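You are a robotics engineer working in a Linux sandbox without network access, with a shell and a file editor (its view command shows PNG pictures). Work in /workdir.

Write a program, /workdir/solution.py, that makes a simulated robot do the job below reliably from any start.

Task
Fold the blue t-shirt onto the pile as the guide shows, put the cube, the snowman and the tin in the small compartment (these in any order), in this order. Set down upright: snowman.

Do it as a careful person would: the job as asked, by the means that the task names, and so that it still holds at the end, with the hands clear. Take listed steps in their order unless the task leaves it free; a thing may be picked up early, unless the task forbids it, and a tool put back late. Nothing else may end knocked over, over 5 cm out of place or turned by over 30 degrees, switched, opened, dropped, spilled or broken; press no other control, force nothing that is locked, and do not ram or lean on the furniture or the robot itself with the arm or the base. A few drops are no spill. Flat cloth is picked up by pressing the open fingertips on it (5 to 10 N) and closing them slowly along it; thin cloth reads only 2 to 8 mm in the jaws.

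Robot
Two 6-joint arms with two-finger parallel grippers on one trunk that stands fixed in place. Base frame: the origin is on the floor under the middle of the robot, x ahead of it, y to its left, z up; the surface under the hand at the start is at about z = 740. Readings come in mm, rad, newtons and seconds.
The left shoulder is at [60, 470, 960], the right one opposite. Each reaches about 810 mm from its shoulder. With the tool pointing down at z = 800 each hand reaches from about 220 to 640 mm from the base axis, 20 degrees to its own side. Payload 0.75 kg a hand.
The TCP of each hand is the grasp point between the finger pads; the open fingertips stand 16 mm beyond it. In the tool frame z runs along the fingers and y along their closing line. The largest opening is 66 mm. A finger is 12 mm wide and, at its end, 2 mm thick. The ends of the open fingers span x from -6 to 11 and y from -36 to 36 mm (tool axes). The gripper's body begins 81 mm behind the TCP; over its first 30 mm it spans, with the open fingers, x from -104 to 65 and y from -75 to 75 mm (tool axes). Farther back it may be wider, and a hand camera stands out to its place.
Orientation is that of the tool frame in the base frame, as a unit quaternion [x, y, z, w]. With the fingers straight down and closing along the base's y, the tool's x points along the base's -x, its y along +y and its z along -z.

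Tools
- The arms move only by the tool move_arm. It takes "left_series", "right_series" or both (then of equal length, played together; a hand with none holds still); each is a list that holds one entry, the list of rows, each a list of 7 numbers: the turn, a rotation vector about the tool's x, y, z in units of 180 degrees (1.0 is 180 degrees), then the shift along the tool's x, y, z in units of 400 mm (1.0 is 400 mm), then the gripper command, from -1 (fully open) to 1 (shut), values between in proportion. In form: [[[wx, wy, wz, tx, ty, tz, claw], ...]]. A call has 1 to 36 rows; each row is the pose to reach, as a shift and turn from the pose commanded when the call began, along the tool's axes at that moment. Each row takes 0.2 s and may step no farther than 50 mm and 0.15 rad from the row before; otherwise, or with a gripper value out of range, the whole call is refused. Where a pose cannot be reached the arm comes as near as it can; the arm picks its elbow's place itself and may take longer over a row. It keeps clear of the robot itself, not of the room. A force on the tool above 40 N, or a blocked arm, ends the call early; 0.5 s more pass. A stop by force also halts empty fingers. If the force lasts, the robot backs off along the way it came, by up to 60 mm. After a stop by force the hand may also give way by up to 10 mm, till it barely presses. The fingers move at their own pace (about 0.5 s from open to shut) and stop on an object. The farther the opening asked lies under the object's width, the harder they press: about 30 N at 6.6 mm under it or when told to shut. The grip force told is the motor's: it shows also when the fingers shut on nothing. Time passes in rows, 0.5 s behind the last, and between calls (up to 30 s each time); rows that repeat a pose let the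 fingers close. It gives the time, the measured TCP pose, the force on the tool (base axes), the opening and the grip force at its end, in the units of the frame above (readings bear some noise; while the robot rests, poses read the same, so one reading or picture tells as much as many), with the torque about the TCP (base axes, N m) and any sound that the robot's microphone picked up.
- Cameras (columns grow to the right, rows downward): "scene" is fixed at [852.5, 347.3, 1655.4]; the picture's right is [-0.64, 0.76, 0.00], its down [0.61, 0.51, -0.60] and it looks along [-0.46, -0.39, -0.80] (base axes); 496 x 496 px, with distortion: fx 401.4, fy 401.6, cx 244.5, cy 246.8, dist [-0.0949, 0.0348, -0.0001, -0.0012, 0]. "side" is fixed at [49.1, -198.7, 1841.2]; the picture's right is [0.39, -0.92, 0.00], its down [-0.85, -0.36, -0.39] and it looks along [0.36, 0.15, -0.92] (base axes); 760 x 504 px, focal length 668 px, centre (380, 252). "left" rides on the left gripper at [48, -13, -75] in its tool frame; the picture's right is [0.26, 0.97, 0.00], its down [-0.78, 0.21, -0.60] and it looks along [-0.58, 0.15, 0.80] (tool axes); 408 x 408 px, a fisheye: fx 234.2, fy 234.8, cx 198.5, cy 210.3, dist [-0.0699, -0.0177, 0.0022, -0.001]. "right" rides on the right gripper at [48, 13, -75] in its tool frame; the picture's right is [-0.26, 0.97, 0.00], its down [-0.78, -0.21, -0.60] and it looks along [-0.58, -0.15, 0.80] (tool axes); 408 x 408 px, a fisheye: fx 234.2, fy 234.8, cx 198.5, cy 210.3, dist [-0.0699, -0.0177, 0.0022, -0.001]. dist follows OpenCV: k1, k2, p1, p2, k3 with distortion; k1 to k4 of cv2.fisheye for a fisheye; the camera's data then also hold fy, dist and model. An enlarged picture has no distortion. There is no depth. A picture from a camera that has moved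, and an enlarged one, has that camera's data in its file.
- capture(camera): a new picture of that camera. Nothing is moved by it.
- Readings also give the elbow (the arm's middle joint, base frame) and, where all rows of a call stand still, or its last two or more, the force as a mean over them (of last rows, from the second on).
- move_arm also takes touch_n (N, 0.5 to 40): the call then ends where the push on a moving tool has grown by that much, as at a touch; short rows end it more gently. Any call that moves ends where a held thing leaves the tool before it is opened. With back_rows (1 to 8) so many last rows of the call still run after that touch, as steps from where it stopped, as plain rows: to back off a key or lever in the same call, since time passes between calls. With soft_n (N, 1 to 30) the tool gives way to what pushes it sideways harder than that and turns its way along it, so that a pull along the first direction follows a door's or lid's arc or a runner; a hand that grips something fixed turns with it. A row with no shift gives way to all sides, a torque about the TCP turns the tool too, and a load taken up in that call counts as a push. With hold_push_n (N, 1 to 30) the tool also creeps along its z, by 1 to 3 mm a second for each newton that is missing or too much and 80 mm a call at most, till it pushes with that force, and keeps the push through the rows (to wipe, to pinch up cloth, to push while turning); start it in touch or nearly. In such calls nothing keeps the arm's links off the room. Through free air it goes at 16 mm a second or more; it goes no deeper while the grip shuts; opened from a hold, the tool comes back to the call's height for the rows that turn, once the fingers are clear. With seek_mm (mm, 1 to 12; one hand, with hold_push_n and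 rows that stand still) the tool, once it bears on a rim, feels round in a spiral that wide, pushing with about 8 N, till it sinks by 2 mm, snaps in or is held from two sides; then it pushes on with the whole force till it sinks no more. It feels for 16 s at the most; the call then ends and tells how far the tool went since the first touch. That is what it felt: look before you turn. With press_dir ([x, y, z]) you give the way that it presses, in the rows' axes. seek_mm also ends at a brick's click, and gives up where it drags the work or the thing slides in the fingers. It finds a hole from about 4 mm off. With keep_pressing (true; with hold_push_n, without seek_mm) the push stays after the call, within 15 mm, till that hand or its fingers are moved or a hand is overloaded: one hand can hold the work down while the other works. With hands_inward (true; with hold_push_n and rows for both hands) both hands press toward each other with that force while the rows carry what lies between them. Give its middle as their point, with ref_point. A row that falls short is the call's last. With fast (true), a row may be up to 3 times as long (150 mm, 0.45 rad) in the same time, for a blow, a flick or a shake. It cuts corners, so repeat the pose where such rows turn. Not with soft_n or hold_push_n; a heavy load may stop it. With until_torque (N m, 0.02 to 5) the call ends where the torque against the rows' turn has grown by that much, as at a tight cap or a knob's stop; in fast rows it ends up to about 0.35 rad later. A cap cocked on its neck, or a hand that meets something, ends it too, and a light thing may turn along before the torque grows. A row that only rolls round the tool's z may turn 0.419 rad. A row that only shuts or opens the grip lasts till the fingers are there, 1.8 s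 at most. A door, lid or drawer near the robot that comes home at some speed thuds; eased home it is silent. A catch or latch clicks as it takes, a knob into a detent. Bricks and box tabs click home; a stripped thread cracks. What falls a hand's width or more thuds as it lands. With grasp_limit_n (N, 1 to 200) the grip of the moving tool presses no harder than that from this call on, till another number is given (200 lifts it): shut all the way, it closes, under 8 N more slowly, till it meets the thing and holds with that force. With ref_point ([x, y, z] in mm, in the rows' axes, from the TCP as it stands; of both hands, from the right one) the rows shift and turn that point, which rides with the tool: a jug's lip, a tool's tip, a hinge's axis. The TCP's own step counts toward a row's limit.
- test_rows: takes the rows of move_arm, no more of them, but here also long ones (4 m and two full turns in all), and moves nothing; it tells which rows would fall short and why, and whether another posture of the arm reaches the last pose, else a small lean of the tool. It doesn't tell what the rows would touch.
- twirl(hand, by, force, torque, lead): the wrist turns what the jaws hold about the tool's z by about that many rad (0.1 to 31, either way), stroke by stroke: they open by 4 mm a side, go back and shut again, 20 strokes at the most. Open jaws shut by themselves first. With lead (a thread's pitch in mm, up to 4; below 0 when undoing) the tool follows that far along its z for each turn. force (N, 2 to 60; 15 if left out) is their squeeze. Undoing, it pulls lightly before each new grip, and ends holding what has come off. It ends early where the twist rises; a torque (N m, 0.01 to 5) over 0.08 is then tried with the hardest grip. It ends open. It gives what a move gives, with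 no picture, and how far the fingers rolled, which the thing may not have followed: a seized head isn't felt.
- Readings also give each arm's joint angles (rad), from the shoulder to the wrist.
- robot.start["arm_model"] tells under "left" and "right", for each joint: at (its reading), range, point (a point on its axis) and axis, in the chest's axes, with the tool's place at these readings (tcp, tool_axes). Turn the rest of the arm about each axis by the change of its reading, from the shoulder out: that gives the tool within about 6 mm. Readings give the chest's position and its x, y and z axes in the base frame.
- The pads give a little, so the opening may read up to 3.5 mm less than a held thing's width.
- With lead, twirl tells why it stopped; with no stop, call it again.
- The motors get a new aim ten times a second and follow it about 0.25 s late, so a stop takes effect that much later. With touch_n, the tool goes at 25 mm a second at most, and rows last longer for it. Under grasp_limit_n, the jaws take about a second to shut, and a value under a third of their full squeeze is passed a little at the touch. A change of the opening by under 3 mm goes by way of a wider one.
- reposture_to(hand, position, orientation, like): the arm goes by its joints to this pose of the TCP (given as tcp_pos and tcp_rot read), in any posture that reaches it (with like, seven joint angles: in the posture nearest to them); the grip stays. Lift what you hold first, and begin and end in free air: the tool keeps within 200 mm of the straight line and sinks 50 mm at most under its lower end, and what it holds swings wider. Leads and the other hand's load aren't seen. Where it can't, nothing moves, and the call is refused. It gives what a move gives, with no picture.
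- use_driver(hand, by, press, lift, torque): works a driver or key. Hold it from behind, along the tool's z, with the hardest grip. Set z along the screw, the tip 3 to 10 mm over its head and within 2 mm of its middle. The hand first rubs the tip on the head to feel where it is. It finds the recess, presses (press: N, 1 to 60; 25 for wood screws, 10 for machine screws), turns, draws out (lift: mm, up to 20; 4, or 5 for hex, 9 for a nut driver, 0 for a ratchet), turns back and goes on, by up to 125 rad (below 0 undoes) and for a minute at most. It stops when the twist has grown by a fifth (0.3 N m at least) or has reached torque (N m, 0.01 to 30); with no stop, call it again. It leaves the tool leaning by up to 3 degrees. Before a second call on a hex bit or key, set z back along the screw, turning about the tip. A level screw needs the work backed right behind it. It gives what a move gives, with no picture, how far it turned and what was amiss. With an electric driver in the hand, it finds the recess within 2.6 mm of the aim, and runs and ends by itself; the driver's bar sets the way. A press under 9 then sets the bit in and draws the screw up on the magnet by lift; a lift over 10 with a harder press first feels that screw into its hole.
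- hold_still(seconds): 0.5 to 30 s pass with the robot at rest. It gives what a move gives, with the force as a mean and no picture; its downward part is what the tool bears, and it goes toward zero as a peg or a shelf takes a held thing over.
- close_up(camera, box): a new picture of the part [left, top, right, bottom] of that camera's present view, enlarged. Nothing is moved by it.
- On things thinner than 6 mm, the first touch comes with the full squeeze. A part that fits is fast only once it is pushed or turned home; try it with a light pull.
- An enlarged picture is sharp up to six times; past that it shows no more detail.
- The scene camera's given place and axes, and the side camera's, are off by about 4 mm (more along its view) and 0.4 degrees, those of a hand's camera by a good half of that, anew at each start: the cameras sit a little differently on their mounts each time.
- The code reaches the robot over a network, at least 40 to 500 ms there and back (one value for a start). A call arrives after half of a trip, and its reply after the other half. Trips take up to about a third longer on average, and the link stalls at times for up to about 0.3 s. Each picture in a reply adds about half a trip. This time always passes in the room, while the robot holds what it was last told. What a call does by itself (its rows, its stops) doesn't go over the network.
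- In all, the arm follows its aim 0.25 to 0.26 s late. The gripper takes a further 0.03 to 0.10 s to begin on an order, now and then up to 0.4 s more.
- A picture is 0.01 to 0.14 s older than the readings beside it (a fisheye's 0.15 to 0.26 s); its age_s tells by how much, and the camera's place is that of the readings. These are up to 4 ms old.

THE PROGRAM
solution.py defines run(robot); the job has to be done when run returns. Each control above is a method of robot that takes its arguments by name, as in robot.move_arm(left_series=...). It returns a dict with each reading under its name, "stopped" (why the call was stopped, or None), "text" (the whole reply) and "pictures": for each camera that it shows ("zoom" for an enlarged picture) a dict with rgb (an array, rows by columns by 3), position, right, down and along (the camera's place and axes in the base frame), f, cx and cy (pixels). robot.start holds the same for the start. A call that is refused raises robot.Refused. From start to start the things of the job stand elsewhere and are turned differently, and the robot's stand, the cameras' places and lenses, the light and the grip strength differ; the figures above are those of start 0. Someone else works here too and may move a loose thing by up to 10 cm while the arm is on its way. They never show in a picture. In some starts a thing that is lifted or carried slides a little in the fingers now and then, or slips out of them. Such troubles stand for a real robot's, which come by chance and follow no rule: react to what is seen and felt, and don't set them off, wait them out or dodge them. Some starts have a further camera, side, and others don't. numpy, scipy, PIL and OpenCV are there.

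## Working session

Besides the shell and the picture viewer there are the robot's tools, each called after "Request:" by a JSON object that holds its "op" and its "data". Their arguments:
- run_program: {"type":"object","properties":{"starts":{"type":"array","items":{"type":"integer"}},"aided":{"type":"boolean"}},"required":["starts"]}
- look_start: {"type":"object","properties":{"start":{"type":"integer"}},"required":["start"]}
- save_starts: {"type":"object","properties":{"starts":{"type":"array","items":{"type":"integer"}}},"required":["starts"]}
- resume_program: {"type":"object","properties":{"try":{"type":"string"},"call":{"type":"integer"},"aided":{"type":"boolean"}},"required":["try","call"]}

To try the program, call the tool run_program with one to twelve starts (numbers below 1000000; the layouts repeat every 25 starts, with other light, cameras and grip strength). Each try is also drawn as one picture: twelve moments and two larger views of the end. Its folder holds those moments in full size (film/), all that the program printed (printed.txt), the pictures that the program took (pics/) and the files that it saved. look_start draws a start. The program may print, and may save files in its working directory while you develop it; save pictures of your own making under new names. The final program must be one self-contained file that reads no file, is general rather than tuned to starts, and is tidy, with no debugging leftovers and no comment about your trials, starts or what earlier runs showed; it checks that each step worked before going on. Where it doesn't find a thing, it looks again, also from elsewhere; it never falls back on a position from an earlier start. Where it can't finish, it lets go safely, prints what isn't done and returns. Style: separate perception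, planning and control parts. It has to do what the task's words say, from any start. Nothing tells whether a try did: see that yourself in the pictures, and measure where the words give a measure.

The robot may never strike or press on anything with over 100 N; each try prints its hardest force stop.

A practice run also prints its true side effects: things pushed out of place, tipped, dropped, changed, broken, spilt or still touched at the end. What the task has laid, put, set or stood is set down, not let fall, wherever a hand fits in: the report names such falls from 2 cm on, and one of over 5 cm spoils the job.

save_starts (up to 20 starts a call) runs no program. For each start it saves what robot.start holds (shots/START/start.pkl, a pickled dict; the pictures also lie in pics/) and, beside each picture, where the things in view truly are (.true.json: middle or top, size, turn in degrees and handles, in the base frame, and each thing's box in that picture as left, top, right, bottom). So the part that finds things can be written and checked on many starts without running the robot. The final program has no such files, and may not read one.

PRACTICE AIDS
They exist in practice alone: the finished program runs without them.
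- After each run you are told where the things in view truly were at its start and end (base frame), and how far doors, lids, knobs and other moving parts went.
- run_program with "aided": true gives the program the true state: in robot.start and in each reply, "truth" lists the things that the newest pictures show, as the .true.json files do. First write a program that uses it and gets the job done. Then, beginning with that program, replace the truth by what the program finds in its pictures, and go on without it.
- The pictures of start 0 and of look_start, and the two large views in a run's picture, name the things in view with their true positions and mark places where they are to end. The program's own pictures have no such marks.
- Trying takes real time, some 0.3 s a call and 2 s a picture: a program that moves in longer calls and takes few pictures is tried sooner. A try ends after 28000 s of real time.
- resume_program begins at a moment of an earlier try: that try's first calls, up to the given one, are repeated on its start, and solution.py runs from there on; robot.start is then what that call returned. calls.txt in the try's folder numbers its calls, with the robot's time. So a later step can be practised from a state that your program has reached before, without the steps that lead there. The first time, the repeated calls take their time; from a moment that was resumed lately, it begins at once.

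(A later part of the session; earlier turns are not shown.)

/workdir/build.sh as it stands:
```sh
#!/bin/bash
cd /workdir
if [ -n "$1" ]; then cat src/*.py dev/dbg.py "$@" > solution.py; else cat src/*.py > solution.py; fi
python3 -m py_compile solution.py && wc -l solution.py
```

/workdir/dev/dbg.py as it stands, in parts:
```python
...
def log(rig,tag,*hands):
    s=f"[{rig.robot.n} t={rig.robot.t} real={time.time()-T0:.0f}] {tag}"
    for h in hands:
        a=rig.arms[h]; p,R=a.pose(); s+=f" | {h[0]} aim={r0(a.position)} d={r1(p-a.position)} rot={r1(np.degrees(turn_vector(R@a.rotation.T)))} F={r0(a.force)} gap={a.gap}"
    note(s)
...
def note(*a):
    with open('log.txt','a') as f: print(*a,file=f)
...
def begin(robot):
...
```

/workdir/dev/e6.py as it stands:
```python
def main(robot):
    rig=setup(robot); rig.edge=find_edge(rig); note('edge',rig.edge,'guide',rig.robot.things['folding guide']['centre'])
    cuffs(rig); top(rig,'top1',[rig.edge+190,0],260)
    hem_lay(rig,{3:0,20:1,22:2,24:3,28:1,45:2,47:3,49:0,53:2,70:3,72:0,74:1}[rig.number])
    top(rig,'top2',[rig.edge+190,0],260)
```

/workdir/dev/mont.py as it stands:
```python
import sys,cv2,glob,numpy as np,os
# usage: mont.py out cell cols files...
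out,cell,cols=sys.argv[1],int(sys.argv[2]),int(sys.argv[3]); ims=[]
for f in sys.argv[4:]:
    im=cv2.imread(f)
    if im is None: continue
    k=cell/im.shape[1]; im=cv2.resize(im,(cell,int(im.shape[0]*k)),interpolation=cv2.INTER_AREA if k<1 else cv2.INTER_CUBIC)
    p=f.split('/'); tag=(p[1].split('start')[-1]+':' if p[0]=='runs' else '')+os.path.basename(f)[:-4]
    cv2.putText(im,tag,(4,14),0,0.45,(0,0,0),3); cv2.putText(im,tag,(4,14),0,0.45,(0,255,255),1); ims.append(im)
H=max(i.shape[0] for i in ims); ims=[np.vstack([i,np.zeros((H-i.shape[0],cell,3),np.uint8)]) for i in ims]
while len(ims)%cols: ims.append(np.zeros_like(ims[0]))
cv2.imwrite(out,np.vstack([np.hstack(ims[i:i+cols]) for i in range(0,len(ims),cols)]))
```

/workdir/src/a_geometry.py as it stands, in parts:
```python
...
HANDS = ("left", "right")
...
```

```bash
cd /workdir; for s in 22 24 45 53; do echo "== $s"; tail -3 runs/009_start$s/log.txt | cut -c1-400; head -1 runs/009_start$s/log.txt; done; for s in 3 20 28; do echo "== $s"; cut -c1-330 runs/009_start$s/log.txt | grep -v "^ "; done; python3 dev/mont.py tmp/m.png 780 2 runs/009_start{3,20}/top{1,2}.jpg runs/009_start28/top1.jpg
```

```text
== 22
                                                                            ~~~~~~~~~~~~~~~~^^^^^^^^^^^^^^^^^
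KeyError: 'folding guide'

Traceback (most recent call last):
== 24
                                                                            ~~~~~~~~~~~~~~~~^^^^^^^^^^^^^^^^^
KeyError: 'folding guide'

Traceback (most recent call last):
== 45
                                                                            ~~~~~~~~~~~~~~~~^^^^^^^^^^^^^^^^^
KeyError: 'folding guide'

Traceback (most recent call last):
== 53
                                                                            ~~~~~~~~~~~~~~~~^^^^^^^^^^^^^^^^^
KeyError: 'folding guide'

Traceback (most recent call last):
== 3
edge 252.0 guide [758.0, -106.0, 873.0]
[15 t=13.5 real=19] hover | r aim=[448, -130, 785] d=[-1.9, 0.3, -2.2] rot=[-0.1, 0.1, -0.2] F=[1, 0, 2] gap=40.0 | l aim=[370, 11, 785] d=[0.1, -1.6, -0.3] rot=[-0.2, -0.1, -0.1] F=[1, -1, 2] gap=30.0
[16 t=17.1 real=42] pinched | r aim=[448, -130, 745] d=[4.5, -9.5, -1.1] rot=[-0.3, 0.6, -0.8] F=[-2, -6, 10] gap=2.2 | l aim=[370, 11, 745] d=[-0.4, 2.3, 0.6] rot=[0.3, -0.4, -0.4] F=[-1, 0, 8] gap=2.2
[17 t=20.5 real=64] up hem=[[517, -133, 815], [512, 91, 794]] sl=[[517, 158, 1011], [506, -167, 970]] neck=[536, 8, 909] open=0.18 top=1031.0 | l aim=[542, 165, 1010] d=[-2.6, -5.2, 2.7] rot=[-0.5, -0.2, -0.6] F=[-6, 2, -1] gap=2.2 | r aim=[542, -165, 1010] d=[-2.2, 4.6, 1.6] rot=[0.7, 0.1, 0.4] F=[-6, -1, -1] gap=2.2
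[18 t=24.1 real=81] laid | l aim=[322, 168, 756] d=[-1.1, -1.4, -2.2] rot=[-0.4, 0.3, -0.3] F=[1, -3, 3] gap=2.2 | r aim=[322, -168, 756] d=[-2.3, -2.5, -2.0] rot=[0.1, 0.2, -0.2] F=[2, 2, 2] gap=2.2
[25 t=29.5 real=95] top1 hem=[[500, -143, 742], [502, 111, 749]] sl=[[285, 166, 746], [348, -194, 746]] neck=[403, 10, 746] open=0.64 top=768.0
[26 t=33.9 real=97] hover | l aim=[492, 91, 765] d=[0.3, -0.6, 0.1] rot=[-0.2, -0.0, 0.1] F=[1, 0, 2] gap=25.9 | r aim=[490, -123, 765] d=[-2.0, -2.7, -1.9] rot=[-0.4, 0.2, -0.2] F=[-1, 0, 2] gap=25.9
[27 t=41.6 real=137] pinched | l aim=[492, 91, 742] d=[-0.1, 1.3, -1.8] rot=[0.4, 0.3, 0.5] F=[0, 1, 9] gap=4.8 | r aim=[490, -123, 742] d=[-0.4, 0.3, 0.4] rot=[0.1, 0.2, -0.4] F=[-5, -4, 9] gap=4.1
[32 t=45.8 real=168] hang hem=[[614, -113, 1153], [615, 105, 1145]] sl=[[574, 132, 889], [584, -126, 883]] neck=[553, 7, 830] open=0.26 top=1165.0 | l aim=[610, 107, 1140] d=[-0.9, -4.7, -0.8] rot=[-0.1, -0.2, -0.1] F=[-3, 1, 0] gap=2.2 | r aim=[610, -107, 1140] d=[-1.2, 5.1, 1.4] rot=[0.0, -0.4, 0.4] F=[-6, -3, -3] gap=3.3
[33 t=50.4 real=186] laid | l aim=[277, 107, 752] d=[-2.5, -1.8, -0.1] rot=[0.0, -0.1, 0.2] F=[1, -1, 2] gap=2.2 | r aim=[277, -107, 752] d=[1.4, -4.5, -1.3] rot=[0.0, -0.1, -0.1] F=[2, 2, 1] gap=3.3
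[40 t=61.0 real=219] top2 hem=[[290, -126, 750], [282, 113, 752]] sl=[[400, 151, 741], [460, -143, 742]] neck=[525, 21, 750] open=0.71 top=773.0
== 20
edge 234.0 guide [750.0, 15.0, 873.0]
[15 t=15.1 real=23] hover | r aim=[430, -171, 785] d=[-0.8, 0.9, -1.7] rot=[0.1, -0.1, 0.2] F=[0, 2, 2] gap=40.0 | l aim=[337, -39, 785] d=[-2.2, -0.5, -0.2] rot=[-0.1, -0.0, -0.1] F=[0, -1, 2] gap=30.0
[16 t=19.2 real=47] pinched | r aim=[430, -171, 745] d=[0.5, -7.3, -3.3] rot=[-0.8, 0.6, -0.6] F=[2, -1, 7] gap=2.2 | l aim=[337, -39, 745] d=[2.0, 1.2, 2.5] rot=[0.1, -0.2, -0.4] F=[-3, 4, 9] gap=2.6
[17 t=22.6 real=69] up hem=[[532, -128, 819], [507, 97, 798]] sl=[[519, 151, 1015], [515, -173, 970]] neck=[536, 15, 909] open=0.16 top=1034.0 | l aim=[524, 165, 1010] d=[-1.1, -3.4, 1.6] rot=[-0.6, -0.1, -0.3] F=[-6, 1, -1] gap=2.6 | r aim=[524, -165, 1010] d=[-0.5, 2.4, 2.9] rot=[0.4, -0.2, 0.4] F=[-7, -2, -2] gap=1.9
[18 t=26.0 real=89] laid | l aim=[304, 168, 756] d=[-1.3, -1.5, 0.3] rot=[-0.5, 0.0, -0.2] F=[1, -1, 3] gap=2.6 | r aim=[304, -168, 756] d=[-0.5, 0.4, -2.4] rot=[0.2, 0.3, -0.2] F=[1, 1, 2] gap=1.9
[25 t=36.9 real=123] top1 hem=[[487, -118, 749], [510, 117, 743]] sl=[[286, 161, 745], [346, -173, 748]] neck=[402, 33, 746] open=0.64 top=771.0
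[26 t=41.8 real=126] hover | l aim=[499, 104, 765] d=[4.9, 12.9, -3.1] rot=[0.6, 0.3, 0.7] F=[-3, 3, 2] gap=29.6 | r aim=[478, -103, 765] d=[4.8, -8.3, -0.5] rot=[-0.5, 0.1, -0.7] F=[1, -1, 2] gap=30.0
[27 t=45.2 real=142] pinched | l aim=[499, 104, 742] d=[7.0, 11.6, -0.9] rot=[0.5, 0.4, 0.9] F=[-6, 14, 8] gap=1.5 | r aim=[478, -103, 742] d=[6.3, -8.9, -0.9] rot=[0.1, 0.1, -0.8] F=[0, -9, 10] gap=2.6
[32 t=50.0 real=170] hang hem=[[607, -111, 1138], [604, 99, 1149]] sl=[[591, 141, 867], [610, -127, 870]] neck=[590, 3, 810] open=0.23 top=1154.0 | l aim=[604, 104, 1140] d=[1.2, -1.8, 3.9] rot=[-0.1, -0.8, -0.3] F=[-7, 4, -4] gap=1.1 | r aim=[604, -104, 1140] d=[0.4, -0.7, 0.1] rot=[0.0, -0.8, 0.2] F=[1, 1, 3] gap=2.2
[33 t=55.1 real=187] laid | l aim=[259, 104, 752] d=[6.8, 12.4, -4.1] rot=[1.1, 0.5, 1.1] F=[1, 6, 0] gap=1.5 | r aim=[259, -104, 752] d=[5.7, -8.1, 0.0] rot=[-0.8, 0.2, -1.2] F=[2, -6, 3] gap=2.2
[40 t=62.0 real=205] top2 hem=[[258, -121, 748], [264, 111, 745]] sl=[[501, 167, 741], [502, -136, 741]] neck=[593, -11, 747] open=0.84 top=770.0
== 28
edge 236.0 guide [758.0, -106.0, 873.0]
[15 t=11.8 real=18] hover | r aim=[433, -148, 785] d=[0.4, 0.6, 0.4] rot=[0.3, -0.0, -0.3] F=[1, 1, 2] gap=39.8 | l aim=[355, -6, 785] d=[-2.9, -1.3, -0.6] rot=[-0.3, 0.0, -0.3] F=[0, -1, 2] gap=29.9
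[16 t=20.0 real=73] pinched | r aim=[433, -148, 745] d=[3.2, -6.6, 2.8] rot=[-0.4, 0.3, -0.5] F=[-7, -7, 16] gap=2.0 | l aim=[355, -6, 745] d=[3.9, 0.6, 6.2] rot=[-0.2, -0.5, 0.1] F=[0, 0, 13] gap=6.4
[17 t=23.3 real=92] up hem=[[528, -110, 814], [510, 115, 794]] sl=[[517, 170, 1009], [512, -139, 966]] neck=[538, 29, 909] open=0.16 top=1028.0 | l aim=[526, 165, 1010] d=[-1.5, -7.1, 2.4] rot=[-0.5, -0.1, -0.5] F=[-6, 0, -2] gap=2.4 | r aim=[526, -165, 1010] d=[-2.9, 5.8, -0.5] rot=[0.6, 0.2, 0.6] F=[-6, 0, -2] gap=2.0
HALT left hand out of reach, approached as far as the arm can: row 13 (row 13: the arm can't take that pose from this posture; short by 6.0 mm and 0.017 rad)
[19 t=27.9 real=116] laid | l aim=[309, 171, 755] d=[0.0, 0.0, 0.0] rot=[0.0, 0.0, 0.0] F=[2, -2, 4] gap=2.4 | r aim=[305, -167, 758] d=[0.0, 0.0, 0.0] rot=[0.0, 0.0, 0.0] F=[2, 2, 2] gap=2.0
HALT left hand out of reach, approached as far as the arm can: row 3 (row 3: the arm can't take that pose from this posture; short by 33.0 mm and 0.017 rad)
Traceback (most recent call last):
<run_path>.Halted: left hand out of reach, approached as far as the arm can: row 1 (row 1: the arm can't take that pose from this posture; short by 27.0 mm and 0.035 rad)
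[ WARN:0@0.028] global loadsave.cpp:275 findDecoder imread_('runs/009_start28/top1.jpg'): can't open/read file: check file path/integrity
```

View /workdir/tmp/m.png

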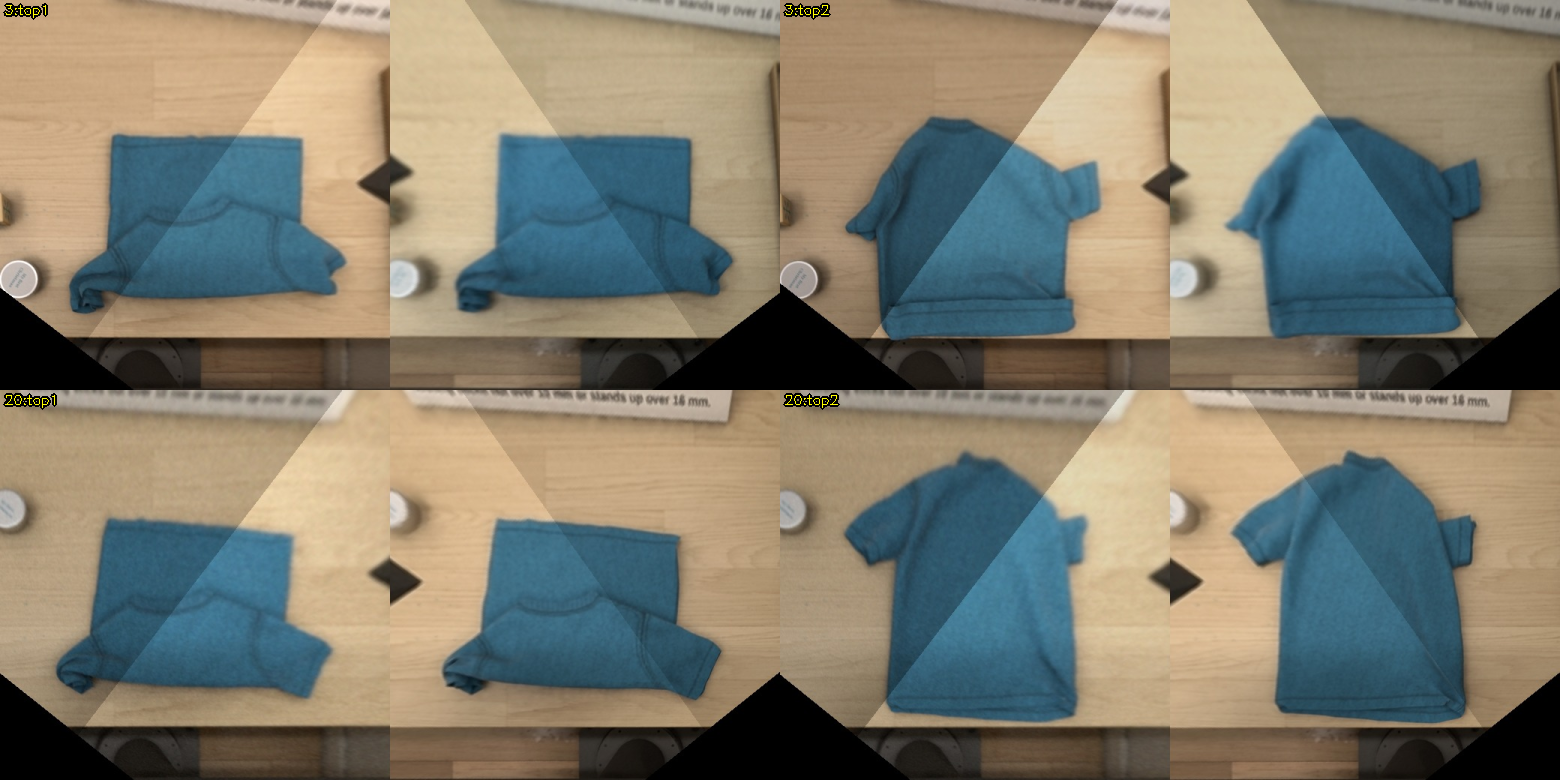

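```bash
cd /workdir; sed -i "s/; note('edge',rig.edge,'guide',rig.robot.things\['folding guide'\]\['centre'\])/; note('edge',rig.edge)/" dev/e6.py; sed -i "s/gap={a.gap}\"/gap={a.gap} q={r0(np.degrees(a.q))}\"/" dev/dbg.py; cat > dev/e7.py <<'E'
def main(robot):
    note(os.getcwd(),list(robot.start.keys()),robot.start['text'][:600])
    rig=begin(robot); log(rig,'resumed',*HANDS)
E
./build.sh dev/x_common.py dev/e7.py; sed -n 15,23p runs/009_start28/calls.txt; python3 dev/mont.py tmp/m.png 400 4 runs/009_start{3,20}/{d_pinched_scene,d_pinched_side,e_hang_scene,e_hang_side}.jpg
```

```text
946 solution.py
15 11.8 s move_arm
16 20.0 s move_arm
17 23.3 s move_arm
18 26.8 s move_arm
19 27.9 s hold_still
20 29.6 s move_arm
21 30.8 s hold_still
22 32.1 s move_arm
23 33.2 s hold_still
```

Request:
{"op": "resume_program", "data": {"try": "009_start28", "call": 18, "aided": true}}

```text
start 28: the program ran to its end; ended at 28 s after 1 calls; force stops 0; side effects: gt tee is still touched; picture: runs/010_start28/film.png
truly, at the start (base frame, mm): blue baby t-shirt middle [404.0, -33.0, 760.0], its own corners (two of the hem, then the upper outer ends) [[361.0, -9.0, 741.0], [392.0, -15.0, 742.0], [343.0, 1.0, 743.0], [432.0, -88.0, 741.0]], the middle of its top edge [414.0, 36.0, 742.0], 28% lying open; cube middle [403.0, 265.0, 758.0], turned 93.0 degrees; small compartment top [555.0, -360.0, 744.0], turned -85.0 degrees; snowman middle [402.0, 355.0, 771.0], turned 91.0 degrees; tin middle [314.0, 231.0, 752.0], turned 147.0 degrees; folded teal baby t-shirt middle [393.0, -378.0, 774.0], turned -84.0 degrees; folded red baby t-shirt middle [403.0, -371.0, 754.0], turned -87.0 degrees; brown gift hamper middle [441.0, -369.0, 752.0], turned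 -85.0 degrees; folding guide middle [758.0, -106.0, 873.0], turned -98.0 degrees
truly, at the end (base frame, mm): blue baby t-shirt middle [366.0, 25.0, 749.0], its own corners (two of the hem, then the upper outer ends) [[495.0, -105.0, 743.0], [495.0, 130.0, 742.0], [300.0, 184.0, 750.0], [352.0, -164.0, 747.0]], the middle of its top edge [396.0, 46.0, 751.0], 61% lying open; cube middle [403.0, 265.0, 758.0], turned 93.0 degrees; small compartment top [555.0, -360.0, 744.0], turned -85.0 degrees; snowman middle [402.0, 355.0, 771.0], turned 91.0 degrees; tin middle [314.0, 231.0, 752.0], turned 147.0 degrees; folded red baby t-shirt middle [403.0, -371.0, 754.0], turned -87.0 degrees; folded teal baby t-shirt middle [393.0, -378.0, 774.0], turned -84.0 degrees; brown gift hamper middle [441.0, -369.0, 752.0], turned -85.0 degrees
```

View /workdir/tmp/m.png

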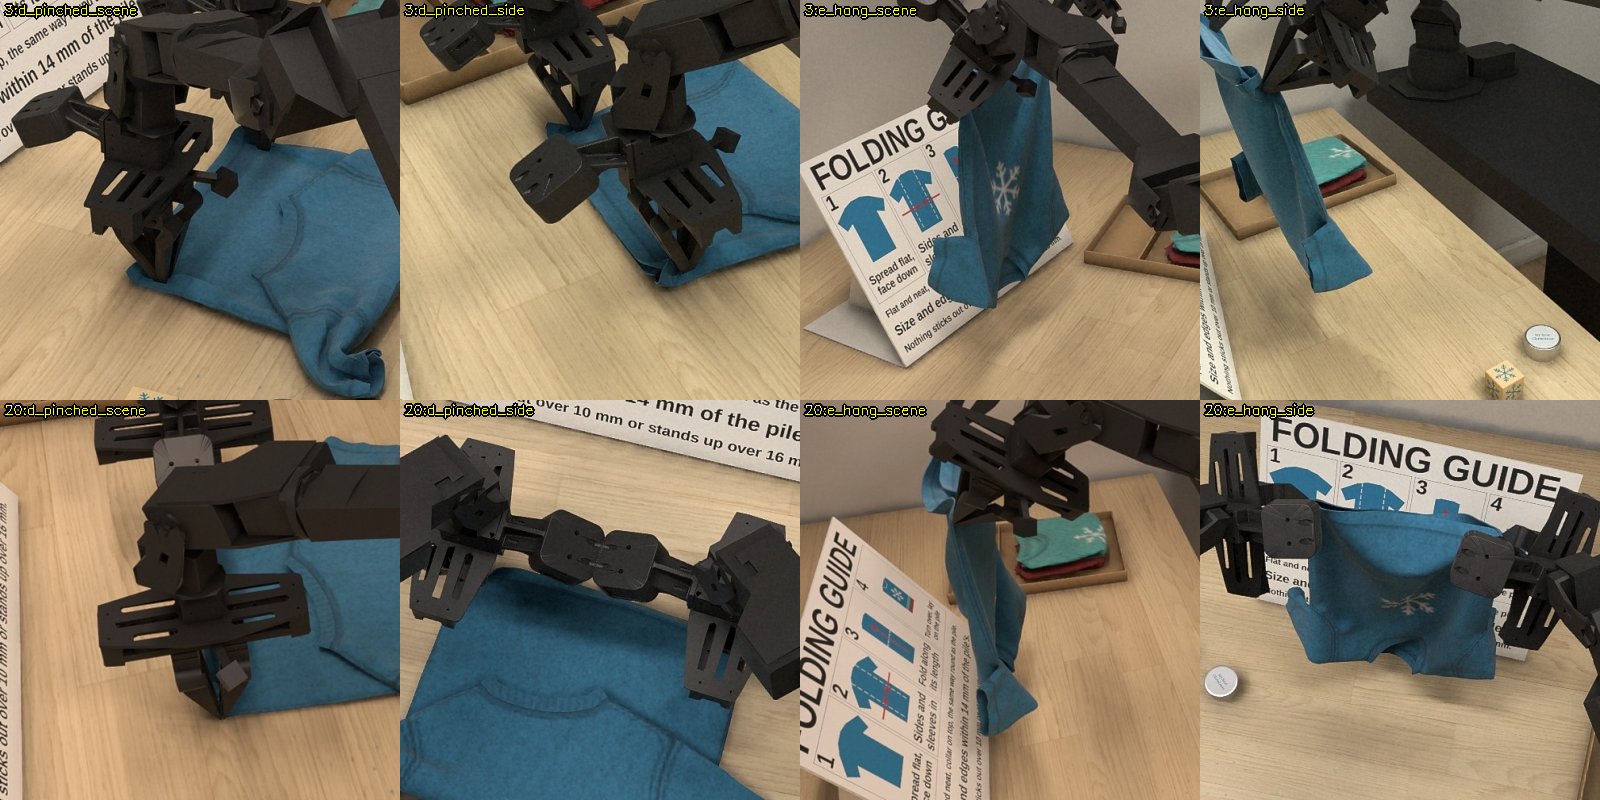

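```bash
cd /workdir; cat runs/010_start28/log.txt | cut -c1-1500; cat runs/010_start28/calls.txt | tail -3
```

```text
/workdir/runs/010_start28 ['stopped', 'text', 'time_s', 'left_tcp_pos', 'left_tcp_rot', 'left_wrist_force', 'left_ft_torque', 'left_opening', 'left_grasp_force', 'left_joint angles', 'left_elbow', 'left hand out of reach, approached as far as the arm can', 'right_tcp_pos', 'right_tcp_rot', 'right_wrist_force', 'right_ft_torque', 'right_opening', 'right_grasp_force', 'right_joint angles', 'right_elbow', "left joints allow a turn about the tool's z of", "right joints allow a turn about the tool's z of", 'chest position', 'chest axes', 'truth', 'pictures', 'arm_model'] time_s: 26.8
left_tcp_pos: [300.2, 185.1, 771.3]
left_tcp_rot: [0.563, 0.795, -0.056, 0.221]
left_wrist_force: [1.1, -1.1, 2.4]
left_ft_torque: [-0.06, -0.07, 0.0]
left_opening: 2.4
left_grasp_force: 33.2
left_joint angles: [0.873, 0.344, 0.0, 2.36, 0.218, -0.021, -0.579]
left_elbow: [160.9, 349.1, 1222.0]
left hand out of reach, approached as far as the arm can: row 13 (row 13: the arm can't take that pose from this posture; short by 6.0 mm and 0.017 rad)
right_tcp_pos: [304.2, -160.2, 763.2]
right_tcp_rot: [-0.609, 0.768, 0.044, 0.193]
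right_wrist_force: [1.6, 2.0, 1.0]
right_ft_torque: [-0.
[1 t=27.9 real=88] resumed | l aim=[388, 222, 994] d=[-82.9, -41.9, -237.1] rot=[-8.2, -27.6, -68.9] F=[1, -2, 4] gap=2.4 q=[50, 20, 135, 14, -1, -34] | r aim=[346, -70, 974] d=[-37.8, -85.5, -225.1] rot=[6.9, -23.9, 75.8] F=[1, 2, 2] gap=2.0 q=[52, 23, 128, -3, 6, -23]
17 23.3 s move_arm
18 26.8 s move_arm
19 27.9 s hold_still
```

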